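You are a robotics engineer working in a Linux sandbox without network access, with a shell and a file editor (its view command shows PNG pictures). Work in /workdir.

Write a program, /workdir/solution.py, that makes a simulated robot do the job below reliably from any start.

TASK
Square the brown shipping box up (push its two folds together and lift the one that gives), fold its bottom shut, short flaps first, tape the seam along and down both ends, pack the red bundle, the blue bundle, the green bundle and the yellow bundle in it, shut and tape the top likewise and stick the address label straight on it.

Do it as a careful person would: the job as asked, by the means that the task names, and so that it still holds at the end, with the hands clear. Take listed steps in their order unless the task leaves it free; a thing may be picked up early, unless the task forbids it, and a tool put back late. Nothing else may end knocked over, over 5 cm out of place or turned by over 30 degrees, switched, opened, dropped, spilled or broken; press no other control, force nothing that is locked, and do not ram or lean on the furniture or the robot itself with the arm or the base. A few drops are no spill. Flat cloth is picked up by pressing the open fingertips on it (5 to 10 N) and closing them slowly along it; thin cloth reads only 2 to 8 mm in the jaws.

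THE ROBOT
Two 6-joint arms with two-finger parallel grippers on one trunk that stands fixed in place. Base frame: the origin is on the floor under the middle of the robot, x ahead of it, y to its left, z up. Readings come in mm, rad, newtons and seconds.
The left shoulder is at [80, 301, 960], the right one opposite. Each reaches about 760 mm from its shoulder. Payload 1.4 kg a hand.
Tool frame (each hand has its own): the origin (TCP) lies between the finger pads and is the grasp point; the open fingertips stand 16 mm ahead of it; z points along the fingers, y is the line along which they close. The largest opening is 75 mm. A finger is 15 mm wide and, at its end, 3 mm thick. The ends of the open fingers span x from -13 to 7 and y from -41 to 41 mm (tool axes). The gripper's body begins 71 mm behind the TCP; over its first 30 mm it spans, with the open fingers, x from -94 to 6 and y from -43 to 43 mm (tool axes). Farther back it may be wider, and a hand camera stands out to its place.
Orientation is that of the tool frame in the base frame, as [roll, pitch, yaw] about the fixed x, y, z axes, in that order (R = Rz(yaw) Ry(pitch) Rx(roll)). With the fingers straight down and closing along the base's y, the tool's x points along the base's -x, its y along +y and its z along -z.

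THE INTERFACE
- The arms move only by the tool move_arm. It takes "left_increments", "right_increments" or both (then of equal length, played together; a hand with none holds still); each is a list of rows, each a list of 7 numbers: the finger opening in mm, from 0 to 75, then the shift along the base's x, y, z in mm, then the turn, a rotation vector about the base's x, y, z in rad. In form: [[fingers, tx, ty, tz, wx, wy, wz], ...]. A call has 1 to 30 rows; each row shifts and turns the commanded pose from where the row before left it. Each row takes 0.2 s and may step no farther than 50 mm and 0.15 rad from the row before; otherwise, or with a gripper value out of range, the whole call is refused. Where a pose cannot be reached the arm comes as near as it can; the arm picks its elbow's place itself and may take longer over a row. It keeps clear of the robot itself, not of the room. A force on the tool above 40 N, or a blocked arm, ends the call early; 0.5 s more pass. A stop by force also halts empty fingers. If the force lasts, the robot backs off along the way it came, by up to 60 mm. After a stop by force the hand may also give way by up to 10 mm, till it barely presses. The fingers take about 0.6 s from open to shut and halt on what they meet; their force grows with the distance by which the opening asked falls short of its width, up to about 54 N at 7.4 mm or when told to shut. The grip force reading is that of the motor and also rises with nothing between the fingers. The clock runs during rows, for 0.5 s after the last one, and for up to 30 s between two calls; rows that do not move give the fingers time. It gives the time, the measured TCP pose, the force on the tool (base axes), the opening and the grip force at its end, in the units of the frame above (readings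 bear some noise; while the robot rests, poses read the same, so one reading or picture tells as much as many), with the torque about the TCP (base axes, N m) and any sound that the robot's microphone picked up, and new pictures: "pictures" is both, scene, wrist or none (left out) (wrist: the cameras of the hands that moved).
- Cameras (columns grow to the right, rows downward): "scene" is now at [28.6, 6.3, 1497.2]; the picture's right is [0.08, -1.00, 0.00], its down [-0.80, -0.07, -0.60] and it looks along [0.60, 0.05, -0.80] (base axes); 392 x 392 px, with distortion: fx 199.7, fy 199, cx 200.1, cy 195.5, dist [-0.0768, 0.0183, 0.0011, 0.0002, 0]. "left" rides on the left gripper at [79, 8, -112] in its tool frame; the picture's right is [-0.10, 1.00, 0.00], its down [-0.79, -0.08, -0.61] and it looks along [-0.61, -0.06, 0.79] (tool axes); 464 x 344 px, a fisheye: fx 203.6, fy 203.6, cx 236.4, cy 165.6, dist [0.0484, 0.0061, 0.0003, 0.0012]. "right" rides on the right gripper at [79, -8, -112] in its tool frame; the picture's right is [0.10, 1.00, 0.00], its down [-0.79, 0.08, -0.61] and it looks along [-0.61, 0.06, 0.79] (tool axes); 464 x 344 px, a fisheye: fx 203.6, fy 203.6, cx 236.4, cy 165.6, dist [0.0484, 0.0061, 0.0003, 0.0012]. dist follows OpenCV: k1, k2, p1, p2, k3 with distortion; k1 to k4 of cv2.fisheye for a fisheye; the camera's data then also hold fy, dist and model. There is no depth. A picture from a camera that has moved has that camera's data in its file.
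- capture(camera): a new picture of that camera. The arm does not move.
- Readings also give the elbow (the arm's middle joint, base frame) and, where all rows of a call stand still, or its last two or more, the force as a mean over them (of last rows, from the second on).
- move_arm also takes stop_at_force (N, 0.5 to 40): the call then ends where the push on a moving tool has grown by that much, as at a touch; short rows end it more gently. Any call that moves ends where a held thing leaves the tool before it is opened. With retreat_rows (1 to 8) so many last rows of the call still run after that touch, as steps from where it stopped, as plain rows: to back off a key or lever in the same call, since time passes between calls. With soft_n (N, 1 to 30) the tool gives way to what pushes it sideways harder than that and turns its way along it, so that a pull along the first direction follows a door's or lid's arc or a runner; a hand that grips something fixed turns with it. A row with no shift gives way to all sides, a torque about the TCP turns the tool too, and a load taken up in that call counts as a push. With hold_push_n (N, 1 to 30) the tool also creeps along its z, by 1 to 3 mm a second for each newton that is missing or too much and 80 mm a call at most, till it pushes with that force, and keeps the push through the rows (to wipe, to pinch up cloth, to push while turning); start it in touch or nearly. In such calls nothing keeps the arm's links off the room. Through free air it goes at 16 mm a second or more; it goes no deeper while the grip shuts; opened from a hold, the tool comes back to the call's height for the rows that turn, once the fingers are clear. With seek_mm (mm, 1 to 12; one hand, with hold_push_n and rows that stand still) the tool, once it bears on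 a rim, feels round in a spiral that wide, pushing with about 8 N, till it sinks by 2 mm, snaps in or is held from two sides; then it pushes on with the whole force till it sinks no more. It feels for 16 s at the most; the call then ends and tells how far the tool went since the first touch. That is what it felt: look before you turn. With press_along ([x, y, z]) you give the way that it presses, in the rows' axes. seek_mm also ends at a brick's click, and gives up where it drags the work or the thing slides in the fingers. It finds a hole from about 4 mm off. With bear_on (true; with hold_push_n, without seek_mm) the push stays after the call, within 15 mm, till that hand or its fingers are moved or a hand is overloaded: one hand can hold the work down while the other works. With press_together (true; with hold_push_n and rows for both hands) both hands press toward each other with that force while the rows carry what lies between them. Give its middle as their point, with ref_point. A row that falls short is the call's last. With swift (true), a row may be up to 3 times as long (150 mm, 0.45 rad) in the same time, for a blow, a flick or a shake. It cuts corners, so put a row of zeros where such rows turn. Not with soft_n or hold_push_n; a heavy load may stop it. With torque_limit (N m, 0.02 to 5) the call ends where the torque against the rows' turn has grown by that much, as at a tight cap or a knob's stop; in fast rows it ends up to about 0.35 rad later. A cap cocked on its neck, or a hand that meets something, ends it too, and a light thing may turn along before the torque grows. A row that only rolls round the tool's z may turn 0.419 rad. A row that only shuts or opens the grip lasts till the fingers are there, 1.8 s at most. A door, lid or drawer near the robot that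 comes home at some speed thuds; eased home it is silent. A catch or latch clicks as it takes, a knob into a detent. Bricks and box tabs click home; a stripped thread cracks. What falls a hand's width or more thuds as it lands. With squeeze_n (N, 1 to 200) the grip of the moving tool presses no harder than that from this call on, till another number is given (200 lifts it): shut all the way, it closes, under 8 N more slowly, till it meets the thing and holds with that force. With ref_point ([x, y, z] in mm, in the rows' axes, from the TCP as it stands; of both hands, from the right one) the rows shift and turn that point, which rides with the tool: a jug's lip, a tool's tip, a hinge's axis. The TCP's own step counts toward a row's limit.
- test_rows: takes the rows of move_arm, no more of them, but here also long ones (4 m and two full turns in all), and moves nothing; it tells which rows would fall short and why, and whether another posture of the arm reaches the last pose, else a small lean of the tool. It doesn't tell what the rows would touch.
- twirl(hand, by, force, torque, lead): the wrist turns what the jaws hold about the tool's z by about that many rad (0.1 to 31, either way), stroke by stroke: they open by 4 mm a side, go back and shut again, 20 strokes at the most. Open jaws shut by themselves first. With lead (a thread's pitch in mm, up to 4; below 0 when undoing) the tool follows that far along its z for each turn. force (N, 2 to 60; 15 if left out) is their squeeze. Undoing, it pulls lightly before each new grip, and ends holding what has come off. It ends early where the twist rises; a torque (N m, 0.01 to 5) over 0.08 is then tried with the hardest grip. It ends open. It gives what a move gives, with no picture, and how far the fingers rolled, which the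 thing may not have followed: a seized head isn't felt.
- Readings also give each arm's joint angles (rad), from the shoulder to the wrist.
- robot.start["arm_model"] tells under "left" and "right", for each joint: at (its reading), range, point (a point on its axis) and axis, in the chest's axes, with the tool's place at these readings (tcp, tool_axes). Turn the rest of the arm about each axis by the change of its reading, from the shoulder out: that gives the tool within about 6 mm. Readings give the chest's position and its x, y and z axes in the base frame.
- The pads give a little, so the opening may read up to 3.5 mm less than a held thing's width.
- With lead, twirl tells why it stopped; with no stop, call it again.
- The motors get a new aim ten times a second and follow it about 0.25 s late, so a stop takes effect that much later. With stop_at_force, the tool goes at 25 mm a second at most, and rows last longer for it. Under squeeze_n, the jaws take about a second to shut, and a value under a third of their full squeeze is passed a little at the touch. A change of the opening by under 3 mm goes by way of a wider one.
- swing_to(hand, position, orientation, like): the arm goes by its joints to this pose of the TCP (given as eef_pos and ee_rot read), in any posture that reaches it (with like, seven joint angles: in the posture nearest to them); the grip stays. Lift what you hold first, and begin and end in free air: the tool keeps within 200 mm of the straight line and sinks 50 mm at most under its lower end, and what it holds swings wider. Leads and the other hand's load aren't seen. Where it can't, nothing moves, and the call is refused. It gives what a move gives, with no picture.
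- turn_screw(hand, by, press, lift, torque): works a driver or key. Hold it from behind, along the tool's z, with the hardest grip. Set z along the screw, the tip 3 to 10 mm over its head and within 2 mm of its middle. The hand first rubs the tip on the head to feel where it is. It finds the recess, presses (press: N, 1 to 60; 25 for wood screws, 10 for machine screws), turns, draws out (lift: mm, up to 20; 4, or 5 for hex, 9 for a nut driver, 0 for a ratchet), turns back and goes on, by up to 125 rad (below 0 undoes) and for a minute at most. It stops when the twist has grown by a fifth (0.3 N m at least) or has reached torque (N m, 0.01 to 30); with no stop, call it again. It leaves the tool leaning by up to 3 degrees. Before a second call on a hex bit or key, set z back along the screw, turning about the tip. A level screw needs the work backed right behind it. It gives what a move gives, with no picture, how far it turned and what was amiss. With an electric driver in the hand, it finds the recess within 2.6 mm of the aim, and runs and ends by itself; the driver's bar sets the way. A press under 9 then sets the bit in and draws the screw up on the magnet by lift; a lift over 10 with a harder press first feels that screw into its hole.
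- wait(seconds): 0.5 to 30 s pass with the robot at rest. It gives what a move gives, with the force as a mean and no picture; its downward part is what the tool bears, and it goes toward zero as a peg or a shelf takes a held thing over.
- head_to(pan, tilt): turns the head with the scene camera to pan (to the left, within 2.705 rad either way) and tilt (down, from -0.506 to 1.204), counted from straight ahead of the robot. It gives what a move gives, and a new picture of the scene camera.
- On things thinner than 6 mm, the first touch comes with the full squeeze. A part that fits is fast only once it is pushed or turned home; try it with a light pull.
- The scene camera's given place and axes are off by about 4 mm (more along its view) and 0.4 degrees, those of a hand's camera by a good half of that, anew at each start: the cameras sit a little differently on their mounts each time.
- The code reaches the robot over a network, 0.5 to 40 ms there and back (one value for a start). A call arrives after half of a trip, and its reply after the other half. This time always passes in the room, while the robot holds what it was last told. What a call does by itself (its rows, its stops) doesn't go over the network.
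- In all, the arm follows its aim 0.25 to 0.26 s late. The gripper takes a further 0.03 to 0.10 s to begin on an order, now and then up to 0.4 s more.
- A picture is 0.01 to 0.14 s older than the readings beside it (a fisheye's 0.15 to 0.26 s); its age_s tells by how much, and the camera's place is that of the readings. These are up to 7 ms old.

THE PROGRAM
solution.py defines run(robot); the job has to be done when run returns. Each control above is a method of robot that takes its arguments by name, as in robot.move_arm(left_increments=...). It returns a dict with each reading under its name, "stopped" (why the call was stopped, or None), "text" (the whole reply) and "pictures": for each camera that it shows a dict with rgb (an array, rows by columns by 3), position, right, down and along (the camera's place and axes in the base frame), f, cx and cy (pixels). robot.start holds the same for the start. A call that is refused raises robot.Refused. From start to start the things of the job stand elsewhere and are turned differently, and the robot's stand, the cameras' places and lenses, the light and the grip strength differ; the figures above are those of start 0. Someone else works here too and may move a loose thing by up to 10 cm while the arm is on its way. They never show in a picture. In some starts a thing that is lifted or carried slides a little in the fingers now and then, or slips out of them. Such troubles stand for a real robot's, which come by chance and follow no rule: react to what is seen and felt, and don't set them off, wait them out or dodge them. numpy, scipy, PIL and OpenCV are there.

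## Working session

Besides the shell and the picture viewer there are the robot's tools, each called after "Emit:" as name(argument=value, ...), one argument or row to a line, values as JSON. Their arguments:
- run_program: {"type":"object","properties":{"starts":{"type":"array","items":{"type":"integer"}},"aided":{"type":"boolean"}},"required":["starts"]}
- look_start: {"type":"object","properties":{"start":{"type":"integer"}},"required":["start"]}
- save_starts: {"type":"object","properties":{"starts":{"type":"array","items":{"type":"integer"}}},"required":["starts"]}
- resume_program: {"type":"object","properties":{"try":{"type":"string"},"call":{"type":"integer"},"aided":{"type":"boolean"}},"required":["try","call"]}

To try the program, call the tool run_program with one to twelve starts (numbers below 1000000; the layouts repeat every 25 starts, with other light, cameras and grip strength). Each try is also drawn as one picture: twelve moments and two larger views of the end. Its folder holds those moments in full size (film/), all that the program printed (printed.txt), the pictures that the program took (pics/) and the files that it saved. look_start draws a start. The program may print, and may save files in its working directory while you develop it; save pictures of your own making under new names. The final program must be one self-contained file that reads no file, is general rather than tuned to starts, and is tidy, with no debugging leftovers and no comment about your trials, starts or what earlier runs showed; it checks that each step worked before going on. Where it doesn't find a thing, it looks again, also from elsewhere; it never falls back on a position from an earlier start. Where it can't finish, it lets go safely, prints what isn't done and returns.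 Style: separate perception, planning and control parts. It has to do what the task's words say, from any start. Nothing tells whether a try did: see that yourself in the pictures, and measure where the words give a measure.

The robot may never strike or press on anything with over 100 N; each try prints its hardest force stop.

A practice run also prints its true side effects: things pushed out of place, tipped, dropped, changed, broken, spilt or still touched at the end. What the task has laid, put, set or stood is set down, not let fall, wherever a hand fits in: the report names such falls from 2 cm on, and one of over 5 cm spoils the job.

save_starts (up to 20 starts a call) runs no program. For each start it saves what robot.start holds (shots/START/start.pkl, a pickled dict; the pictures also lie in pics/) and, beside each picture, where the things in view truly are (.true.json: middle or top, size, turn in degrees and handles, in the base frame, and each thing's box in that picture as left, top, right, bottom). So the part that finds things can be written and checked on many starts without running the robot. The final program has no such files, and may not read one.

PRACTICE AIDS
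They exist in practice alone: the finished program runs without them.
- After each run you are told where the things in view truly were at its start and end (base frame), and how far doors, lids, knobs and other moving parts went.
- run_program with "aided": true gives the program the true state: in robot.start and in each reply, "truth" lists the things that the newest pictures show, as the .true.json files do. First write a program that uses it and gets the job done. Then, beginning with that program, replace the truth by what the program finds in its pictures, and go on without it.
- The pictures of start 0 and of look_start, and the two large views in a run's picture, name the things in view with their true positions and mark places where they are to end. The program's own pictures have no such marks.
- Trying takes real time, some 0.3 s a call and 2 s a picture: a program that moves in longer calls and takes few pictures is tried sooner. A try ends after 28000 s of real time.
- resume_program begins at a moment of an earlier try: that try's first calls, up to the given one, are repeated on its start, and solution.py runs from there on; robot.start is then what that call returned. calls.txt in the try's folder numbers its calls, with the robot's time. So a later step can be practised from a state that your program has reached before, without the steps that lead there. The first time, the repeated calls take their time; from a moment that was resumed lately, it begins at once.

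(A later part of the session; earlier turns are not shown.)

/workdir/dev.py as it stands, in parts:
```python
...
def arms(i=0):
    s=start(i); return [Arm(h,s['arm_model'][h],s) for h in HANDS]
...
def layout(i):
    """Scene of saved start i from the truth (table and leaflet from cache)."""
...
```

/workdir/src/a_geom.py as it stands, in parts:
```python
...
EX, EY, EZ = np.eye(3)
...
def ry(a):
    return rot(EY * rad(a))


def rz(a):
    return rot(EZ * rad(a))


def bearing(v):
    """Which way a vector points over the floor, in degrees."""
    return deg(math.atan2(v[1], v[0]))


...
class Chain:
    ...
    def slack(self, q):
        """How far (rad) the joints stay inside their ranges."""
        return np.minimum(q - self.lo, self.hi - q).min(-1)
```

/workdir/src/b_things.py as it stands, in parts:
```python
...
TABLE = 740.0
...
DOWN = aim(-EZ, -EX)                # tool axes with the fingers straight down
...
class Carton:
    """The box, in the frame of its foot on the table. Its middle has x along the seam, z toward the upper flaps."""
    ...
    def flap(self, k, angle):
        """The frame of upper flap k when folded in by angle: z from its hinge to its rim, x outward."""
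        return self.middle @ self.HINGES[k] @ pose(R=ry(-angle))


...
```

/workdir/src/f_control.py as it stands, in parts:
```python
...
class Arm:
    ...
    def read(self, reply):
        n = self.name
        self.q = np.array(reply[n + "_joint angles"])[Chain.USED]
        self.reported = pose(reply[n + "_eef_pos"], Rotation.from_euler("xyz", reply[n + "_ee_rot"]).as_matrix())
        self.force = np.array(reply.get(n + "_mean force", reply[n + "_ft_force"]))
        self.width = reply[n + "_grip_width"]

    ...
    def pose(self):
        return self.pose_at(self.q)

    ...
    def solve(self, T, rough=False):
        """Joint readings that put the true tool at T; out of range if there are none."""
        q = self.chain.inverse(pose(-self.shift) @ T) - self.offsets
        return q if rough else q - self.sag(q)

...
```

```bash
cd /workdir && cat src/c0_view.py src/c1_match.py src/c2_calib.py
```

```text
# ============================================================================
# Perception: pictures and colours
# ============================================================================
COLOURS = {"brown": (33, 0.03, 0.27), "orange": (30, 0.25, 0.5), "red": (3, 0.05, 0.55), "yellow": (53, 0.05, 0.45),
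           "green": (122, 0.03, 0.3), "blue": (-143, 0.03, 0.4)}    # hue; saturation from none to all of it


def ramp(value, none, full):
    return np.clip((value - none) / (full - none), 0, 1)


def lookup(image, pixels):
    return cv2.remap(image, pixels.astype(np.float32), None, cv2.INTER_LINEAR)


def chroma(rgb):
    """Hue and saturation, as a complex number."""
    r, g, b = np.moveaxis(rgb, -1, 0)
    return (2 * r - g - b + 1.732j * (g - b)) / (r + g + b + 12)


def likeness(rgb, colour, level=1.0):
    """How much (0 to 1) each pixel shows of a colour. Level is the brightness of the surroundings."""
    tint = chroma(rgb)
    if colour in COLOURS:
        hue, none, full = COLOURS[colour]
        tint = tint * np.exp(-1j * rad(hue))
        share = ramp(tint.real, none, full) * ramp(np.abs(tint.imag) - 0.15 * tint.real, 0.08, 0.03)
    else:
        limits = (1.05, 1.4) if colour == "white" else (0.95, 0.65)
        share = ramp(rgb.mean(-1) / level, *limits) * ramp(np.abs(tint), 0.3, 0.15)
    return share.astype(np.float32)


class View:
    """One picture with its lens and its camera's pose."""

    def __init__(self, picture, camera="scene"):
        self.camera, self.q = camera, None
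        self.rgb = np.asarray(picture["rgb"], np.uint8)
        U, _, Vt = np.linalg.svd(np.column_stack([picture[k] for k in ("right", "down", "along")]))
        self.pose = self.nominal = pose(picture["position"], U @ Vt)
        self.focal = vec(picture["f"], picture.get("fy", picture["f"]))
        self.centre = vec(picture["cx"], picture["cy"])
        self.fisheye = picture.get("model") == "fisheye"
        self.dist = np.r_[picture.get("dist", []), np.zeros(5)][:5]
        self.clear = np.zeros(self.rgb.shape[:2], np.uint8)     # where the robot doesn't hide the room
        cv2.circle(self.clear, tuple(self.centre.astype(int)), 228 if self.fisheye else 1000, 1, -1)

    def _bend(self, xy):
        k1, k2, p1, p2, k3 = self.dist
        x, y = xy[..., 0], xy[..., 1]
        r2 = np.minimum(x * x + y * y, 4.0)
        g = 1 + r2 * (k1 + r2 * (k2 + r2 * k3))
        return np.stack([x * g + 2 * p1 * x * y + p2 * (r2 + 2 * x * x),
                         y * g + p1 * (r2 + 2 * y * y) + 2 * p2 * x * y], -1)

    def _fish(self, a):
        k, a2 = self.dist, a * a
        return a * (1 + a2 * (k[0] + a2 * (k[1] + a2 * (k[2] + a2 * k[3]))))

    def project(self, points, camera=None):
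        c = apply(inv(self.pose if camera is None else camera), points)
        if self.fisheye:
            r = np.maximum(np.hypot(c[..., 0], c[..., 1]), 1e-9)
            xy = c[..., :2] * (self._fish(np.arctan2(r, c[..., 2])) / r)[..., None]
        else:
            xy = self._bend(c[..., :2] / np.maximum(c[..., 2:], 1.0))
        return xy * self.focal + self.centre

    def sample(self, points, image=None):
        """The picture's values at a grid of points in space."""
        return lookup(self.rgb if image is None else image, self.project(points))

    def hide(self, middles, radii, margin=9.0):
        """Blank out what balls in space cover."""
        local = apply(inv(self.pose), middles)
        far = np.linalg.norm(local, axis=1)
        seen = (far > radii + 50) & (local[:, 2] > 0.3 * far)
        sizes = (radii + margin) * self.focal[0] / (far if self.fisheye else np.maximum(local[:, 2], 1) * 0.85)
        for pixel, size in zip(self.project(middles[seen]).round().astype(int), sizes[seen]):
            cv2.circle(self.clear, tuple(pixel), int(size), 0, -1)
        self.clear = cv2.morphologyEx(self.clear, cv2.MORPH_OPEN, np.ones((7, 7)))

    @cached_property
    def balanced(self):
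        """The picture without its colour cast."""
        rgb = self.rgb.astype(np.float32)
        pixels = rgb[(rgb.max(-1) < 245) & (rgb.min(-1) > 55)][::7]
        tint = chroma(pixels)
        grey = np.abs(tint) <= np.percentile(np.abs(tint), 30)
        for _ in range(4):
            grey = np.abs(tint - tint[grey].mean()) <= max(0.06, np.percentile(np.abs(tint - tint[grey].mean()), 10))
        cast = pixels[grey].mean(0) * np.float32([0.98, 1.0, 1.025])
        return rgb * (cast.mean() / cast)


class Patch:
    """A view redrawn on the x-y plane of a frame."""

    def __init__(self, view, frame, half_size, pitch, hidden_by=()):
        self.frame, self.pitch = frame, pitch
        self.corner, self.eye = -np.array(half_size, float), apply(inv(frame), view.pose[:3, 3])
        x, y = np.meshgrid(*(np.arange(-h, h, pitch) for h in half_size))
        pixels = view.project(apply(frame, np.dstack([x, y, 0 * x])))
        self.rgb, self.clear = lookup(view.balanced, pixels), lookup(view.clear, pixels)
        for block in hidden_by:
            self.paint(self.clear, block.corners(), 0)
        self.level = np.median(self.rgb[self.clear > 0].mean(-1)) + 1 if self.clear.any() else 1.0

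    def paint(self, canvas, corners, value):
        """Draw the outline of a convex body as the camera sees it."""
        rays = apply(inv(self.frame), corners) - self.eye
        stretch = self.eye[2] / np.maximum(-rays[:, 2:], 0.05 * np.linalg.norm(rays, axis=1, keepdims=True))
        pixels = (self.eye[:2] + rays[:, :2] * stretch - self.corner) / self.pitch
        cv2.fillConvexPoly(canvas, cv2.convexHull(np.round(pixels * 16).astype(np.int32)), value, shift=4)

    def evidence(self, colour):
        """From -1 (not this colour) to 1; 0 where the view is hidden."""
        return (2 * likeness(self.rgb, colour, self.level) - 1) * self.clear


# ============================================================================
# Perception: finding things by their coloured outlines
# ============================================================================
def climb(merit, start, steps, rounds=5):
    """Pattern search for the values with the highest merit."""
    best = np.array(start, float)
    top = merit(best)
    moves = np.diag(np.array(steps, float))
    moves = [*moves, *(a + s * b for i, a in enumerate(moves) for b in moves[:i] for s in (1, -1))]
    for scale in 0.5 ** np.arange(rounds):
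        for _ in range(12):
            before = top
            for move, sign in product(moves, (1, -1)):
                trial = best + sign * scale * move
                value = merit(trial)
                if value > top:
                    best, top = trial, value
            if top == before:
                break
    return best


class Overlay:
    """Lays coloured parts over a patch and tells how well they fit."""

    def __init__(self, patch, parts):
        self.patch = patch
        self.colours = sorted({p.colour for p in parts if p.colour})
        self.evidence = [patch.evidence(c) for c in self.colours]

    def masks(self, parts, place):
        canvas = np.zeros_like(self.patch.clear)
        for part in parts:
            if part.colour:
                self.patch.paint(canvas, apply(place, part.corners()), 1 + self.colours.index(part.colour))
        return [canvas == 1 + k for k in range(len(self.colours))]

    def merit(self, parts, place):
        return sum(e[m].sum() for e, m in zip(self.evidence, self.masks(parts, place)))

    def tally(self, parts, place):
        """Pixel counts: of the thing, of it in view, of the right colour there, and of that colour just around it."""
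        masks = self.masks(parts, place)
        whole = np.any(masks, axis=0)
        size = 2 * int(0.07 * math.sqrt(whole.sum())) + 3
        around = (cv2.dilate(whole.astype(np.uint8), np.ones((size, size))) > 0) & ~whole
        return (whole.sum(), self.patch.clear[whole].sum(), sum((e[m] > 0).sum() for e, m in zip(self.evidence, masks)),
                sum((e[around] > 0).sum() for e, c in zip(self.evidence, self.colours) if c != "dark"))


class Sighting:
    """A thing fitted into views, starting from a guess. Shape gives its parts for any further unknowns."""

    def __init__(self, views, shape, guess, hidden_by=(), unknowns=(), steps=()):
        parts = shape(*unknowns)
        corners = np.vstack([p.corners() for p in parts if p.colour])
        middle, radius = (corners.max(0) + corners.min(0)) / 2, np.linalg.norm(np.ptp(corners, axis=0)) / 2
        centre, half = apply(guess, middle), 1.25 * radius + 40
        overlays = [Overlay(Patch(v, pose(centre, aim(v.pose[:3, 3] - centre, EX + 0.01 * EY)), (half, half), half / 110,
                                  hidden_by), parts) for v in views]
        start, steps = vec(0, 0, 0, *unknowns), vec(8, 8, deg(8 / radius), *steps)

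        def guessed(v):
            return shape(*v[3:]), guess @ pose(middle + (v[0], v[1], 0), rz(v[2])) @ pose(-middle)

        def merit(v):
            thing = guessed(v)
            return sum(o.merit(*thing) for o in overlays) - 3 * np.abs((v - start) / steps).sum()

        best = climb(merit, start, steps)
        parts, self.place = guessed(best)
        self.unknowns = best[3:]
        whole, clear, inside, spilt = np.array([o.tally(parts, self.place) for o in overlays], float).T
        in_view = ramp((clear / np.maximum(whole, 1)).max(), 0.05, 0.35)
        self.worth = in_view * inside.sum() / max((clear + spilt).sum(), 1)     # 1 for a perfect match


def likely_places(view, parts, guess, half_size, turns, hidden_by=(), count=3):
    """The places, within half_size of a guess, at which the parts best cover their colours."""
    frame = pose(guess[:3, 3])
    overlay = Overlay(Patch(view, frame, half_size, 4.0, hidden_by), parts)
    found = []
    for turn in turns:
        place = nudged(guess, 0, 0, turn)
        masks = overlay.masks(parts, place)
        x, y, w, h = cv2.boundingRect(np.any(masks, axis=0).astype(np.uint8))
        merit = sum(cv2.matchTemplate(e, m[y:y + h, x:x + w].astype(np.float32), cv2.TM_CCORR) / max(m.sum(), 1)
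                    for e, m in zip(overlay.evidence, masks))
        _, top, _, (u, v) = cv2.minMaxLoc(merit)
        found.append((top, nudged(place, 4.0 * (u - x), 4.0 * (v - y), 0)))
    return [place for _, place in sorted(found, key=lambda f: -f[0])[:count]]


def along(segments, count):
    """Points spread over segments, and the segments' directions there."""
    segments = np.asarray(segments, float)
    s = np.linspace(0.04, 0.96, count)[:, None]
    points = segments[:, :1] * (1 - s) + segments[:, 1:] * s
    return points.reshape(-1, 3), np.repeat([unit(b - a) for a, b in segments], count, axis=0)


def edge_pixels(view, points, directions, camera=None):
    """Where edge points show, and the picture's direction toward the edge's left (seen from above or the front)."""
    pixels = view.project(points, camera)
    tangent = view.project(points + directions, camera) - pixels
    return pixels, tangent[..., ::-1] * (1, -1) / (np.linalg.norm(tangent, axis=-1, keepdims=True) + 1e-9)


def contrast(view, points, directions, blur):
    """By what share the picture is brighter on the left of each edge point than on its right."""
    shade = cv2.GaussianBlur(np.log(view.balanced.mean(-1) + 20), (0, 0), blur)
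    pixels, left = edge_pixels(view, points, directions)
    a, b = pixels + 1.3 * blur * left, pixels - 1.3 * blur * left
    return (lookup(shade, a) - lookup(shade, b)) * lookup(view.clear, a) * lookup(view.clear, b)


LEAFLET_EDGES = along([LEAFLET.corners()[list(ends)] for ends in ((2, 0), (0, 1), (1, 3), (3, 2))], 16)


def find_leaflet(view):
    """The foot of the instruction card that leans behind the box."""
    points, directions = LEAFLET_EDGES
    feet = lattice(np.arange(540, 920, 5), np.arange(-300, 350, 5), [TABLE])
    turns = range(-20, 21, 2)
    merit = np.array([np.clip(contrast(view, points @ rz(t).T + feet[:, None], directions @ rz(t).T, 1.0), -0.15, 0.15)
                      .mean(1) for t in turns])
    turn, foot = np.unravel_index(merit.argmax(), merit.shape)
    return pose(feet[foot], rz(turns[turn]))


def find_table(view):
    """The middle of the table's front edge: the farthest long line across, and between its two side edges."""
    def strength(segments, places):
        points, directions = along(segments, 50)
        rows = np.array([apply(T, points) for T in places]), np.array([directions @ T[:3, :3].T for T in places])
        return np.minimum(np.abs(contrast(view, *rows, 0.7)), 0.1).mean(1) / 0.1

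    places = [pose((x, 0, TABLE), rz(turn)) for x in range(160, 420, 3) for turn in np.arange(-14, 14.1, 0.5)]
    front = strength([((0, -520, 0), (0, 520, 0))], places)
    farthest = max(T[0, 3] for T, s in zip(places, front) if s > 0.75 * front.max())
    edge = max(zip(places, front), key=lambda f: f[1] * (f[0][0, 3] > farthest - 7))[0]
    places = [edge @ pose(EY * y) for y in range(-220, 221, 4)]
    return places[strength([((20, y, 0), (700, y, 0)) for y in (-650, 650)], places).argmax()]


# ============================================================================
# Perception: calibrating arms and cameras on the flat box and the instruction card
# ============================================================================
def flat_box_rims(from_outside):
    """The flat box's outline, anticlockwise: its lower edges if seen from outside, else its upper ones."""
    a, za, b, zb = (133.5, 6, 135.5, 0) if from_outside else (135.5, 14, 133.5, 8)
    fold = 203.5
    return along([((a, -195, za), (a, -45, za)), ((b, 45, zb), (b, 195, zb)), ((128, fold, zb), (-128, fold, zb)),
                  ((-b, 195, zb), (-b, 45, zb)), ((-a, -45, za), (-a, -195, za)),
                  ((-128, -fold, za), (128, -fold, za))], 12)


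class Calibration:
    """Fits the errors of joints, arm bases and camera mounts, so that known edges fall where the views show them."""
    ARM = np.r_[np.radians([0.4, 0.4, 0.6, 2.5, 1.2, 3.0]), [10.0] * 3]     # likely sizes of the unknowns
    MOUNT = np.r_[[2.0] * 3, np.radians([0.25] * 3)]
    HEAD = np.r_[4.0, 4.0, 6.0, np.radians([0.4] * 3)]
    WOBBLE = np.r_[[0.8] * 3, np.radians([0.2] * 3)]
    THINGS = vec(30, 30, 10, 30, 30, 10, 0.5)
    RIMS = flat_box_rims(False), flat_box_rims(True)
    SLOTS = along([((55 * s, 35, 13), (130 * s, 35, 13)) for s in (1, -1)], 10)
    KINDS = np.repeat(["rim", "slot", "card"], [len(RIMS[0][0]), len(SLOTS[0]), len(LEAFLET_EDGES[0])])

    def __init__(self, arms, views, box_foot, leaflet):
        self.arms, self.views, self.first = arms, views, (box_foot, leaflet)
        sizes = [self.THINGS, self.HEAD] + [np.r_[self.ARM, self.MOUNT]] * 2 + [self.WOBBLE] * len(views)
        slots = np.split(np.arange(sum(map(len, sizes))), np.cumsum([len(s) for s in sizes]))
        self.slots = dict(zip(("things", "scene", "left", "right"), slots))
        self.used = [np.r_[slots[0], self.slots[v.camera], slots[4 + k]] for k, v in enumerate(views)]
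        self.sizes = np.concatenate(sizes)
        self.values = np.zeros(len(self.sizes))
        for span in (26, 18, 12, 8, 6, 4, 3, 2.5, 2.5):
            self.improve([self.measure(v, self.values[u], span) for v, u in zip(views, self.used)], span)

    def things(self, v):
        return nudged(self.first[0], *v[:3]), nudged(self.first[1], *v[3:6]) @ pose(R=ry(v[6]))

    @staticmethod
    def error(v):
        return pose(v[:3], rot(v[3:6]))

    def camera(self, view, v):
        if view.camera == "scene":
            return view.nominal @ self.error(v[7:])
        arm = self.arms[view.camera]
        tool = pose(v[13:16]) @ arm.chain.forward(view.q + v[7:13])[0]
        return tool @ view.nominal @ self.error(v[16:22] + v[22:28])

    def edges(self, view, v, eye):
        box, leaflet = self.things(v)
        (upper, way), (lower, _) = self.RIMS
        outside = ((apply(inv(box), eye) - upper) * np.cross(way, EZ)).sum(1, keepdims=True) > 0
        sets = ((box, (np.where(outside, lower, upper), way)), (box, self.SLOTS), (leaflet, LEAFLET_EDGES))
        return edge_pixels(view, np.vstack([apply(T, p) for T, (p, _) in sets]),
                           np.vstack([d @ T[:3, :3].T for T, (_, d) in sets]), self.camera(view, v))

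    def measure(self, view, v, span):
        """Look across each edge for where it really shows."""
        pixels, left = self.edges(view, v, view.pose[:3, 3])
        lag = int(4 * max(1, span / 5))
        offsets = np.arange(-4 * span - lag, 4 * span + lag + 1) / 4
        across = pixels[:, None] + left[:, None] * offsets[:, None]
        rgb = lookup(cv2.GaussianBlur(view.balanced, (0, 0), 0.2 * lag), across)
        brown, shade = np.minimum((chroma(rgb) * np.exp(-1j * rad(33))).real, 0.36), np.log(rgb.mean(-1) + 20)
        a, b, c = np.s_[:, 2 * lag:], np.s_[:, lag:-lag], np.s_[:, :-2 * lag]
        kinds = self.KINDS[:, None]
        response = np.select([kinds == "rim", kinds == "slot"],
                             [brown[a] - brown[c], shade[a] + shade[c] - 2 * shade[b]], shade[a] - shade[c])
        peak = response.argmax(1)
        clear = lookup(view.clear, across[:, ::2]).all(1) & ((self.KINDS != "card") | (span < 10))
        found = clear & (response.max(1) > 0.04) & (peak > 0) & (peak < response.shape[1] - 1)
        return pixels + left * offsets[lag + peak][:, None], left, found, clear

    def improve(self, measured, span):
        """Gauss-Newton steps with robust weights."""
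        noise = max(0.4, span / 8)
        terms = []
        for view, used, (seen, left, found, _) in zip(self.views, self.used, measured):
            trials = self.values[used] + np.vstack([0 * used, np.diag(self.sizes[used]) * 1e-3])
            misses = np.array([((self.edges(view, v, view.pose[:3, 3])[0] - seen) * left).sum(1)[found] for v in trials])
            terms.append((used, misses[0], (misses[1:] - misses[0]).T * 1e3))
        step = np.zeros(len(self.values))
        for tolerance in noise * vec(8, 4, 2, 1.5, 1.5):
            normal, slope = np.eye(len(step)), self.values / self.sizes
            for used, miss, change in terms:
                weighted = change.T / (noise ** 2 * (1 + ((miss + change @ step[used]) / tolerance) ** 2))
                normal[np.ix_(used, used)] += weighted @ change
                slope[used] += weighted @ miss
            step = -np.linalg.solve(normal, slope)
        self.values += step * self.sizes
        self.agreement = [(np.abs(miss + change @ step[used]) < 1).sum() / max(m[3].sum(), 20)
                          for (used, miss, change), m in zip(terms, measured)]

    def result(self, name):
        return self.values[self.slots[name]]
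```

```bash
cd /workdir && cat src/c3_eyes.py; cat exp/j.py exp/harness.py mk.py; cat dev.py; cat outs.sh trace.py show.py
```

```text
# ============================================================================
# Perception: keeping the scene up to date
# ============================================================================
class Eyes:
    """Finds the things in views and notes them in the scene."""
    # where on the table a thing is sought: height of its frame, middle and half size of the region, turns
    REGIONS = {"box": ((260, 0, 0), (400, 520), range(-45, 46, 5)),
               "gun": ((300, -300, 29), (380, 420), range(0, 360, 10)),
               "feeder": ((280, -380, 75), (340, 340), range(-60, 61, 10)),
               **{colour: ((300, 230, 17), (340, 460), range(0, 360, 15)) for colour in BUNDLES}}
    SURE = {"box": 0.7, "gun": 0.45, "feeder": 0.6, **{colour: 0.38 for colour in BUNDLES}}

    def __init__(self, scene):
        self.scene = scene

    def survey(self, view):
        """Find the furniture, in a view that the arms keep out of."""
        self.scene.places.update(table=find_table(view), leaflet=find_leaflet(view))

    def find(self, name, views):
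        """Fit a thing where it is thought to be, else search for it. Tells whether it was found."""
        scene = self.scene
        parts, others = scene.parts(name), scene.blocks(name, "table")
        middle, half, turns = self.REGIONS[name]
        around = scene.places["table"] @ pose(middle)
        sightings = []
        if scene.knows(name):
            sightings.append(Sighting(views, lambda: parts, scene.frame(name), others))
            if name == "box":
                around, half = scene.frame(name), (380, 380)
        if not (sightings and sightings[0].worth > self.SURE[name] + 0.12):
            guesses = [place for view in views for place in likely_places(view, parts, around, half, turns, others)]
            sightings += [Sighting(views, lambda: parts, guess, others) for guess in guesses]
        best = max(sightings, key=lambda s: s.worth)
        if best.worth > self.SURE[name]:
            scene.put(name, best.place)
        return best.worth > self.SURE[name]

    def stance(self, views, guesses):
        """Which of some guessed boxes is there."""
        others = self.scene.blocks("box", "table")
        sightings = [Sighting(views, lambda: box.parts, box.foot, others) for box in guesses]
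        best = int(np.argmax([s.worth for s in sightings]))
        self.scene.box = guesses[best].changed(foot=sightings[best].place)
        return best

    @staticmethod
    def grasp(arm, views):
        """The tool's pose in the frame of what it holds, which may have slid between the pads."""
        pads = pose(R=rx(90))
        parts = [part.at(inv(pads)) for part in arm.held]
        sighting = Sighting(views, lambda: parts, arm.pose @ pads)
        return arm.grasp @ pads @ inv(sighting.place) @ arm.pose if sighting.worth > 0.4 else arm.grasp

    def packed(self, name, views, place):
        """Whether a bundle shows in the box, near the place."""
        sighting = Sighting(views, lambda: PARTS[name], place)
        local = inv(self.scene.box.foot) @ sighting.place
        if sighting.worth > 0.25 and (np.abs(local[:2, 3]) < (100, 70)).all():
            self.scene.packed[name] = local
        return name in self.scene.packed

    def shear(self, views, guesses):
        """Fit the box with the angle between its walls left open, from the best of some guessed boxes."""
        def fit(box):
            return Sighting(views, lambda a: box.changed(shear=a).parts, box.foot, others, [box.shear], [4])

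        others = self.scene.blocks("box", "table")
        best = max(map(fit, guesses), key=lambda s: s.worth)
        self.scene.box = guesses[0].changed(foot=best.place, shear=best.unknowns[0])
        return self.scene.box.shear


_sh=Eyes.shear
def _s(e,*a):
    r=_sh(e,*a); print(f'[{PROXY.n}] shear {r:.0f}',angles()); return r
Eyes.shear=_s
def main(P):
    jobrun(P,after=lambda job,k:k>1 and snap(str(k)))

# ---- development harness (never part of the final program) ----
import pickle, sys, traceback, base64, time as _time
np.set_printoptions(precision=1, suppress=True, linewidth=170)
class Proxy:
    def __init__(s,robot):
        s._r=robot; s.start=dict(robot.start); s.start.setdefault('arm_model',MODEL); s.Refused=robot.Refused; s.log=[]; s.truth={}; s.n=N0; s.rig=None; s.job=None; s._keep(robot.start,'start',{})
    def _keep(s,r,name,kw):
        s.seen={}
        for t in r.get('truth',[]) or []: s.seen[t['name'].replace('brown shipping box','').strip() or 'box']=t
        s.truth.update(s.seen); s.log.append(dict(r,call=name,kw=kw,n=s.n,real=_time.time()))
    def state(s):
        if s.rig is None: return None
        st={h:{k:v for k,v in a.__dict__.items() if k!='chain'} for h,a in s.rig.arms.items()}; st['head']=s.rig.head_mount; st['scene']=s.rig.scene.__dict__
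        if s.job is not None: st['eyes']={k:v for k,v in s.job.eyes.__dict__.items() if k not in('rig','scene')}
        st['job']={k:v for k,v in s.job.__dict__.items() if k not in('rig','left','right','robot','scene','eyes','plan','arms')} if s.job is not None else {}
        return pickle.dumps(_plain(st))
    def mark(s):
        if 'state' not in s.log[-1]: s.log[-1]['state']=s.state()
    def __getattr__(s,name):
        f=getattr(s._r,name)
        def g(**kw):
            s.mark(); s.n+=1
            r=f(**kw); s._keep(r,name,kw)
            if r.get('stopped'): print(f'  [{s.n}] STOP',r['stopped'])
            for l in r['text'].split('\n'):
                if not l.startswith(('left_','right_','time','chest','head','left joints allow','right joints allow','pictures','truth','camera')) and l.strip() and name!='capture': print(f'  [{s.n}] !',l[:200])
            return r
        return g
def _plain(x):
    if isinstance(x,dict): return {k:_plain(v) for k,v in x.items()}
    if isinstance(x,(list,tuple)): return type(x)(_plain(v) for v in x)
    if type(x).__name__ in globals() and hasattr(x,'__dict__'): return {'__class':type(x).__name__,**_plain(x.__dict__)}
    return x
def _rich(x):
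    if isinstance(x,dict):
        d={k:_rich(v) for k,v in x.items() if k!='__class'}
        if '__class' not in x: return d
        c=globals()[x['__class']]; o=c.__new__(c); o.__dict__.update(d); return o
    if isinstance(x,(list,tuple)): return type(x)(_rich(v) for v in x)
    return x
CAL={0:dict(left=([-.49,-.55,.11,1.71,-.85,-5.49],[8.5,-3.8,1.5]),right=([.06,-.25,.41,-.21,.59,2.06],[-1,.6,2.5])),
     2:dict(left=([-.47,-.08,-.59,-3.37,-.81,-1.26],[-14.7,0,6.9]),right=([.18,-.34,0,-3.26,1.57,-1.94],[-12.7,3.7,6.2])),
     6:dict(left=([.17,-.42,.82,1.95,.43,-.94],[13.6,.2,3.6]),right=([-.17,-.12,-.74,1.98,-.4,-.58],[7.8,2,2.5]))}
def devrig(P,cal=None,job=None):
    g=job.rig if job else Rig(P,Scene()); P.rig=g; P.job=job
    if cal is not None:
        for h,a in g.arms.items(): a.offsets=np.radians(CAL[cal][h][0]); a.shift=vec(*CAL[cal][h][1])
    if STATE:
        st=_rich(pickle.loads(base64.b64decode(STATE)))
        for h,a in g.arms.items(): a.__dict__.update(st[h])
        g.head_mount=st['head']; g.scene.__dict__.update(st.get('scene',{}))
        if job: job.__dict__.update(st['job']); job.eyes.__dict__.update(st.get('eyes',{}))
    return g
def snap(tag='',*cams):
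    P=PROXY; seen={}
    for c in cams or ('scene',):
        P.capture(camera=c); P.log[-1]['tag']=tag; seen.update(P.seen)
    out=[]
    for k,t in sorted(seen.items()):
        if 'now' in t: out.append(''.join(w[0] for w in k.replace('back','k').split())+'=%.0f'%t['now'])
        elif k=='box': out.append(f"box{t['centre']} yaw{t['yaw']} tilt{t['tilt']}")
    print(f'[{P.n}] t={P.rig.reply["time"]} {tag}:',' '.join(out))
def true_blocks(T=None):
    T=T or PROXY.truth; out={'table':Block(pose((650,0,720)),(900,1500,40))}
    for k,t in T.items():
        if 'bundle' in k or k=='label feeder': out[k]=Block(pose(t['centre'],rz(t['yaw'])),t['size'])
        elif 'flap' in k:
            d=unit(np.subtract(t['centre'],t['pivot'])); out[k]=Block(pose(t['centre'],aim(d,t['axis'])),(164 if k[0] in 'lr' else 234,4,86))
        elif 'wall' in k:
            d=unit(np.subtract(t['centre'],t['pivot'])); out[k]=Block(pose(t['centre'],aim(d,t['axis'])),(101,4,170 if k[0] in 'lr' else 240))
        elif k=='blue tape gun' and t['centre'][2]<775:
            G=pose(t['handles'][0],rz(t['yaw'])); out['roll']=Block(G@pose((129,27,0)),(100,100,58)); out['handle']=Block(G,(122,22,32))
    return out
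def near(limit=6):
    for h,a in PROXY.rig.arms.items():
        loc=hand_outline(round(a.width)); pts=apply(a.pose,loc)
        o=[f'{k}:{d.min():.0f}@{loc[d.argmin()].round()}' for k,b in true_blocks().items() for d in [b.distance(pts)] if d.min()<limit]
        if o: print('   near',h,*o)
def where(tag=''):
    g=PROXY.rig
    print(f'[{PROXY.n}] {tag}',*[f"| {h[0]} {a.pose[:3,3]} e{a.pose[:3,3]-a.goal[:3,3]} r{rotvec(a.pose[:3,:3]@a.goal[:3,:3].T)*57.3} F{a.force} w{a.width}" for h,a in g.arms.items()])
_row=Arm.row
def _marked(a,*q): PROXY.mark(); return _row(a,*q)
Arm.row=_marked
def run(robot):
    global PROXY
    P=PROXY=Proxy(robot); old=sys.stdout; sys.stdout=open('out.txt','w',buffering=1); t0=_time.time()
    try: main(P)
    except BaseException: traceback.print_exc(file=sys.stdout)
    finally:
        P.mark(); print('END call',P.n,'real',round(_time.time()-t0),'cpu',round(_time.process_time()))
        for r in P.log:
            r['pictures']={c:dict(p,rgb=cv2.imencode('.jpg',p['rgb'],[1,96,cv2.IMWRITE_JPEG_SAMPLING_FACTOR,cv2.IMWRITE_JPEG_SAMPLING_FACTOR_444])[1]) for c,p in (r.get('pictures') or {}).items()}
        pickle.dump(P.log,open('log.pkl','wb')); sys.stdout=old
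def boxpose():
    T=PROXY.truth; f=vec(*T['box']['centre']); k=vec(*T['back wall']['centre'])
    return (f+k)/2, wrap(T['box']['yaw'],180)
ROL=vec(235,-30,0)
def gun(c,s,a,h,th):
    u=-s*math.cos(rad(th))-EZ*math.sin(rad(th)); v=-s*math.sin(rad(th))+EZ*math.cos(rad(th))
    return placed(c+s*a+EZ*h,np.column_stack([u,v,np.cross(u,v)]),ROL)
def gunpose(P):
    t=P.truth['blue tape gun']; print('   gun',{k:t[k] for k in('centre','yaw','tilt','handles','foot_top_z')})
def tell(name):
    t=PROXY.seen.get(name) or dict(PROXY.truth[name],stale=1); print('   ',name,*[f'{k}={t[k]}' for k in('centre','size','yaw','tilt','foot_top_z','stale') if k in t])
def true_frame(name):
    T=PROXY.seen
    if name+' bundle' in T: t=T[name+' bundle']; return pose(t['centre'],rz(t['yaw']+180))
    if name=='gun' and 'blue tape gun' in T: t=T['blue tape gun']; return placed(t['centre'],rz(t['yaw']),(87,19,0))
    if name=='feeder' and 'address label' in T: t=T['address label']; return pose(t['centre'],rz(t['yaw']+90))
    if name=='box':
        for a,b in(('box','back wall'),('left wall','right wall')):
            if a in T and b in T: return pose((vec(*T[a]['centre'])+T[b]['centre'])/2,rz(PROXY.truth['box']['yaw']))
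def angles():
    return ' '.join(''.join(w[0] for w in k.replace('back','k').split()[:2])+'%.0f'%t['now'] for k,t in sorted(PROXY.seen.items()) if 'now' in t and abs(t['now'])>2 and k not in('back wall','right wall'))+(' tilt%d'%PROXY.seen['box']['tilt'] if 'box' in PROXY.seen else '')
_find=Eyes.find
def _found(e,name,views,*a,**k):
    b=e.scene.frame(name) if e.scene.knows(name) else None
    ok=_find(e,name,views,*a,**k); T=true_frame(name); s=''
    if ok:
        A=e.scene.frame(name)
        if b is not None and name!='box' and gap(A,b)[0]<3 and len(views)==1: return ok
        s=f'{A[:2,3].round().astype(int)} {bearing(A[:3,0]):.0f}'+('' if b is None else f' moved{gap(A,b)[0]:.0f}')
        if T is not None: s+=f' err{np.r_[(A-T)[:2,3],wrap(bearing(A[:3,0])-bearing(T[:3,0]),90 if name=="box" else 360)].round().astype(int)}'
    if VERBOSE or not ok: print(f'[{PROXY.n}] see{len(views)} {name}',s or 'NOT FOUND',angles() if name=='box' else '')
    return ok
Eyes.find=_found; VERBOSE=False
def jobrun(P,first=0,last=99,after=None):
    global VERBOSE
    job=Job(P); devrig(P,job=job)
    for k,(what,step,*args) in enumerate(job.steps()):
        if first<=k<=last:
            VERBOSE=k>0; print(f'== {k} {what} [{P.n}] t={job.rig.reply["time"]:.0f}'); job.attempt(step,*args,tries=TRIES)
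            if after: after(job,k)
    return job
TRIES=1
# usage: mk.py exp/file.py [try call]   -> builds solution.py (dev build)
import sys,glob,pickle,base64
src=''.join(open(f).read() for f in sorted(glob.glob('/workdir/src/*.py')))
st,n0='',0
if len(sys.argv)>2:
    d=sorted(glob.glob(f'/workdir/runs/{sys.argv[2]}*'))[0]; n0=int(sys.argv[3])
    st=base64.b64encode([r for r in pickle.load(open(d+'/log.pkl','rb')) if r['n']==n0][0]['state']).decode()
s=src+open('/workdir/exp/model.py').read()+f'N0={n0}\nSTATE={st!r}\n'+open('/workdir/exp/harness.py').read()+open(sys.argv[1]).read()
compile(s,'solution.py','exec'); open('/workdir/solution.py','w').write(s)
import sys, pickle, json, glob, os
os.environ['OMP_NUM_THREADS']=os.environ['OPENBLAS_NUM_THREADS']='1'
exec(open('/workdir/src/a_geom.py').read())
np.set_printoptions(precision=2, suppress=True, linewidth=170)
def start(i): return pickle.load(open(f'/workdir/shots/{i}/start.pkl','rb'))
def truth0(i):
    T={}
    for c in ['scene','left','right']:
        for t in json.load(open(f'/workdir/shots/{i}/pics/000_{c}.true.json'))['things']: T[t['name']]=t
    return T
def chains(i=0):
    s=start(i); return {h:Chain(s['arm_model'][h],np.array(s['chest position'])) for h in('left','right')}
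def save(name,rgb,f=1):
    if f!=1: rgb=cv2.resize(rgb,None,fx=f,fy=f,interpolation=cv2.INTER_CUBIC)
    cv2.imwrite(f'/workdir/tmp/{name}.png',np.ascontiguousarray(rgb[...,::-1]) if rgb.ndim==3 else rgb)
def grid(ims,n):
    ims=list(ims); h=max(i.shape[0] for i in ims); w=max(i.shape[1] for i in ims)
    ims=[np.pad(i if i.ndim==3 else np.dstack([i]*3),((0,h-i.shape[0]),(0,w-i.shape[1]),(0,0))) for i in ims]
    while len(ims)%n: ims.append(np.zeros_like(ims[0]))
    return np.vstack([np.hstack(ims[r:r+n]) for r in range(0,len(ims),n)])
def ortho(v,x0,x1,y0,y1,z,res=1.0,step=50):
    X,Y=np.meshgrid(np.arange(x1,x0,-res),np.arange(y1,y0,-res),indexing='ij')
    im=v.sample(np.dstack([X,Y,X*0+z])).copy(); o=im.copy()
    for x in range(int(np.ceil(x0/step))*step,int(x1),step):
        r=int((x1-x)/res); cv2.line(o,(0,r),(im.shape[1],r),(0,255,255))
    for y in range(int(np.ceil(y0/step))*step,int(y1),step):
        c=int((y1-y)/res); cv2.line(o,(c,0),(c,im.shape[0]),(0,255,255))
    im=cv2.addWeighted(im,.8,o,.2,0)
    for x in range(int(np.ceil(x0/step))*step,int(x1),step): cv2.putText(im,str(x),(2,int((x1-x)/res)+4),0,.35,(255,255,0))
    for y in range(int(np.ceil(y0/step))*step,int(y1),step): cv2.putText(im,str(y),(int((y1-y)/res)-14,10),0,.35,(255,255,0))
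    return im
for _f in sorted(glob.glob('/workdir/src/*.py'))[1:]: exec(compile(open(_f).read(),_f,'exec'))
def rundir(name=None): return sorted(glob.glob(f'/workdir/runs/{name or ""}*'))[-1]
def load(name=None):
    L=pickle.load(open(rundir(name)+'/log.pkl','rb'))
    for r in L:
        for p in (r.get('pictures') or {}).values():
            if p['rgb'].ndim<3: p['rgb']=cv2.imdecode(p['rgb'],1)
    return L
def arms(i=0):
    s=start(i); return [Arm(h,s['arm_model'][h],s) for h in HANDS]
def truths(L):
    T={}
    for r in L:
        for t in r.get('truth') or []: T[t['name'].replace('brown shipping box','').strip() or 'box']=t
    return T
def true_places(T):
    P={}
    for k,t in T.items():
        if 'bundle' in k: P[k.split()[0]]=pose(t['centre'],rz(t['yaw']))
        if k=='blue tape gun': P['gun']=placed(t['centre'],rz(t['yaw']),(87,19,0))
        if k=='address label': P['feeder']=pose(t['centre'],rz(t['yaw']+90))
    return P
def true_flat(T):
    t=T['back wall']; d=np.subtract(T['left wall']['centre'],t['pivot']); yaw=bearing(d)
    return Carton(pose(vec(*t['pivot'][:2],740)+rz(yaw)@vec(205,0,0),rz(yaw-90)),Carton.LYING,2.)
class Replay:
    def __init__(s,L): s.start=dict(L[0]); s.start.setdefault('arm_model',start(0)['arm_model']); s.r=None
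    def capture(s,camera): return s.r
def replay(L): return Rig(Replay(L),Scene())
def viewof(g,r,cam): g.robot.r=r; return g.view(cam)
def off(A,B,per=360): return np.r_[(A-B)[:2,3],wrap(bearing(A[:3,0])-bearing(B[:3,0]),per)].round(1)
def layout(i):
    """Scene of saved start i from the truth (table and leaflet from cache)."""
    S=Scene(); f=f'/workdir/tmp/layout{i}.pkl'
    if not os.path.exists(f):
        L=load(f'037_start{i}') if i in(0,1,2,3,5,7,8,9) else [start(i)]
        v=viewof(replay(L),([r for r in L if r.get('tag')=='scene'] or L)[0],'scene'); E=Eyes(S); E.survey(v)
        if len(L)==1: S.places['table']=pose((*{4:(210,50),6:(260,-50),10:(260,50),11:(260,-50),12:(260,-50),13:(260,100),14:(260,100)}[i],TABLE))
        for n in NAMES: E.find(n,[v])
        S.places.update({k:v@pose(R=rz(180*(k in BUNDLES))) for k,v in true_places(truth0(i)).items()}); pickle.dump((S.places,S.box.foot),open(f,'wb'))
    S.places,foot=pickle.load(open(f,'rb')); S.put('box',foot); S.places.setdefault('gun',pose((450,-330,769),rz(8))); return S
RGB=dict(brown=(190,150,100),white=(255,255,255),red=(220,0,0),blue=(0,80,220),green=(0,160,0),yellow=(220,200,0),orange=(230,120,0),dark=(50,50,50))
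def topview(S,tag='',k=.3,extra=(),dots=()):
    im=np.full((int(850*k),int(1400*k),3),90,np.uint8)
    px=lambda p:np.c_[(750-p[:,1])*k,(950-p[:,0])*k].round().astype(np.int32)
    for b in S.blocks()+list(extra):
        h=cv2.convexHull(px(b.corners()))
        if b.colour or b.half[1]>600: cv2.fillConvexPoly(im,h,RGB.get(b.colour,(160,160,160)))
        if b.colour in(None,'brown'): cv2.polylines(im,[h],True,(0,0,0))
    for x in range(200,900,100):
        for y in range(-600,701,100): cv2.circle(im,tuple(px(np.array([[x,y]]))[0]),1 if y else 2,(0,255,255),-1)
    for s in(1,-1):
        for r in(480,640): cv2.circle(im,tuple(px(np.array([[60,300*s]]))[0]),int(r*k),(120,120,200))
    for d in dots:
        for u in px(d): cv2.circle(im,tuple(u),0,(255,0,255),-1)
    cv2.putText(im,str(tag),(4,14),0,.5,(255,255,0)); return im
cd /workdir; n=${1:-$(ls runs | tail -1 | cut -c1-3)}; for d in runs/$n*; do echo "## $d"; sed 's/  */ /g; s/\[ /[/g; s/ \]/]/g' $d/out.txt | grep -v '^ [~^]*$\|stops so far\|in run$\|in main$\|in jobrun$\|in attempt$\|try: main\|jobrun(\|VERBOSE\|return step' | tail -${2:-60} | cut -c1-200; done
# trace.py RUN A B : hand poses, errors and forces per call
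exec(open('/workdir/dev.py').read())
L=pickle.load(open(rundir(sys.argv[1])+'/log.pkl','rb')); A=arms(); I=lambda v:'('+' '.join('%.0f'%x for x in v)+')'
for r in L:
    if int(sys.argv[2])<=r['n']<=int(sys.argv[3]) and r['call'] in('move_arm','wait') and r.get('state'):
        st=pickle.loads(r['state']); o=[]
        for a in A:
            if a.name+'_increments' in r['kw'] or r['call']=='wait':
                a.__dict__.update({k:v for k,v in st[a.name].items() if k!='held'}); a.read(r)
                o.append(f"{a.name[0]}{I(a.pose[:3,3])} e{I((a.pose-a.goal)[:3,3])} r{I(rotvec(a.pose[:3,:3]@a.goal[:3,:3].T)*57.3)} P{I(a.pushing)} F{I(a.force)} w{a.width:.0f}"+(f' q{I(np.degrees(a.q))}' if len(sys.argv)>4 else ''))
        print(r['n'],f"t{r['time']:.0f}",*o,r.get('heard') or '')
# usage: show.py [run] [cols] [scale] [call numbers...]  -> tmp/a.png, montage of tagged pictures
exec(open('/workdir/dev.py').read())
a=sys.argv[1:]+['']*3; L=load(a[0] if a[0] not in('','-') else None); sel=[int(x) for x in a[3:] if x]; ims=[]
for r in L:
    if (r['n'] in sel) if sel else 'tag' in r:
        for c,p in r['pictures'].items():
            if c=='scene':
                v=View(p); u=v.project(vec(450,0,850)); k=p['f']*.58
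                im=cv2.warpAffine(p['rgb'],np.float32([[k/232,0,u[0]-k],[0,k/232,u[1]-k*172/232]]),(464,344),flags=cv2.INTER_CUBIC|cv2.WARP_INVERSE_MAP)
            else: im=p['rgb'][::-1,::-1].copy()
            cv2.putText(im,f"{r['n']} {r.get('tag','')}",(4,14),0,.5,(255,255,0)); ims.append(im)
save('a',grid(ims,int(a[1] or 3)),float(a[2] or 1))
```

```bash
cd /workdir && cat > tmp/t1.py <<'EOF'
exec(open('/workdir/dev.py').read())
for i in range(15):
    S=layout(i); T=S.places['table']; print(i,'table',T[:2,3],round(bearing(T[:3,0]),1),'box',S.box.foot[:2,3].round(),round(S.box.yaw),'gun',S.places['gun'][:2,3].round(),round(bearing(S.places['gun'][:3,0])),'feeder',S.places['feeder'][:2,3].round(),round(bearing(S.places['feeder'][:3,0])),'leaf',S.places['leaflet'][:2,3].round())
L,R=arms()
for lower in (Carton.OPEN,):
  for pitch in (55,66,76,84):
    print('pitch',pitch)
    for x in (420,450,480):
        row=[]
        for yaw in (-90,-82,-75,-65,-45,-25,-15):
            b=Carton(pose((x,25,TABLE),rz(yaw)),lower=lower)
            P=lambda a:b.foot@b.flap(2,a)@pose(R=rz(-90))@pose((-103,0,60),ry(-pitch)@DOWN)
            q=L.solve(np.array([P(0)@pose(EZ*-45),P(0),P(30),P(60)]),True)
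            row.append(str(np.degrees(L.chain.slack(q)).round().astype(int)))
        print(x,*row)
EOF
python3 tmp/t1.py
```

```text
0 table [310. -44.] 0.0 box [510. -24.] 0 gun [ 448. -301.] -5 feeder [ 569. -488.] 10 leaf [785. -10.]
1 table [359.25  99.98] 1.0 box [495. 143.] 0 gun [ 476. -155.] -6 feeder [ 511. -349.] -18 leaf [820.  70.]
2 table [259.03   4.  ] -0.5 box [427.   2.] -7 gun [ 349. -296.] -1 feeder [ 500. -427.] -13 leaf [625. -95.]
3 table [313. 100.] 0.0 box [469. 178.] 9 gun [ 440. -154.] 8 feeder [ 406. -342.] -25 leaf [805. 240.]
4 table [210.  50.] 0.0 box [501.  77.] 2 gun [ 484. -231.] -1 feeder [ 548. -399.] -10 leaf [820.  30.]
5 table [208.49  56.  ] -0.5 box [345.  38.] 2 gun [ 337. -258.] 7 feeder [ 290. -396.] 6 leaf [660. -15.]
6 table [260. -50.] 0.0 box [464. -25.] 0 gun [ 387. -348.] 2 feeder [ 435. -470.] 0 leaf [770. -15.]
7 table [211.  48.] 0.0 box [369.  80.] -5 gun [ 313. -196.] -9 feeder [ 324. -383.] 4 leaf [675.  -5.]
8 table [261.58 -48.  ] -0.5 box [482. -31.] 27 gun [ 415. -345.] 4 feeder [ 402. -512.] 16 leaf [735.  15.]
9 table [313.07   8.  ] -0.5 box [498.  65.] 15 gun [ 497. -288.] 12 feeder [ 557. -465.] -8 leaf [795. 120.]
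10 table [260.  50.] 0.0 box [467.  64.] -1 gun [ 451. -239.] -1 feeder [ 416. -378.] -36 leaf [750.  25.]
11 table [260. -50.] 0.0 box [464. -73.] 0 gun [ 388. -398.] 2 feeder [ 435. -520.] 0 leaf [750. -65.]
12 table [260. -50.] 0.0 box [480. -16.] 26 gun [ 450. -330.] 8 feeder [ 553. -482.] -7 leaf [775. -15.]
13 table [260. 100.] 0.0 box [485. 115.] 4 gun [ 373. -177.] -6 feeder [ 398. -340.] 6 leaf [660.  95.]
14 table [260. 100.] 0.0 box [556. 127.] 16 gun [ 438. -190.] 5 feeder [ 535. -362.] 20 leaf [725. 120.]
pitch 55
420 [ 2 17 39 32] [20 33 45 25] [33 38 49 21] [41 44 42 18] [49 49 34 20] [40 39 39 25] [41 39 39 16]
450 [-22   7  38  36] [16 28 45 32] [31 38 51 27] [41 44 47 23] [55 55 39 24] [43 43 42 29] [43 42 42 19]
480 [-46 -34  38  35] [ 7 21 44 39] [27 38 51 34] [41 44 54 29] [58 60 44 29] [47 48 46 33] [46 47 45 22]
pitch 66
420 [ 3 22 25 28] [23 25 32 26] [25 28 39 20] [30 35 35 14] [36 37 25 12] [27 28 27 23] [28 28 33 19]
450 [-8 15 25 28] [23 25 31 33] [25 28 38 27] [31 35 41 20] [41 43 29 17] [29 32 30 26] [30 31 36 23]
480 [-40 -19  25  27] [19 24 31 37] [25 28 38 34] [31 34 48 27] [46 49 35 22] [33 36 34 30] [32 35 39 27]
pitch 76
420 [-2 12 14 15] [12 15 20 25] [15 19 27 21] [22 28 30 13] [24 28 17  7] [15 18 17 14] [16 18 22 23]
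450 [-12  12  14  15] [13 15 20 24] [15 19 27 28] [22 28 36 20] [29 33 22 12] [17 22 20 18] [18 21 25 26]
480 [-38  10  14  15] [13 15 20 24] [15 19 27 33] [22 27 38 27] [35 40 28 17] [21 26 25 22] [20 25 28 29]
pitch 84
420 [-25   4   5   6] [ 4  8 12 15] [ 8 14 19 20] [16 24 27 14] [15 21 12  4] [ 6 10 10  9] [ 6 10 14 16]
450 [-49   4   5   6] [ 4  8 12 14] [ 8 14 19 23] [17 24 31 16] [21 27 17  9] [ 8 14 14 12] [ 8 14 17 16]
480 [-58   4   5   5] [ 5  8 11 14] [ 9 14 19 23] [18 24 31 19] [27 33 23 13] [12 20 18 13] [11 18 21 17]
```

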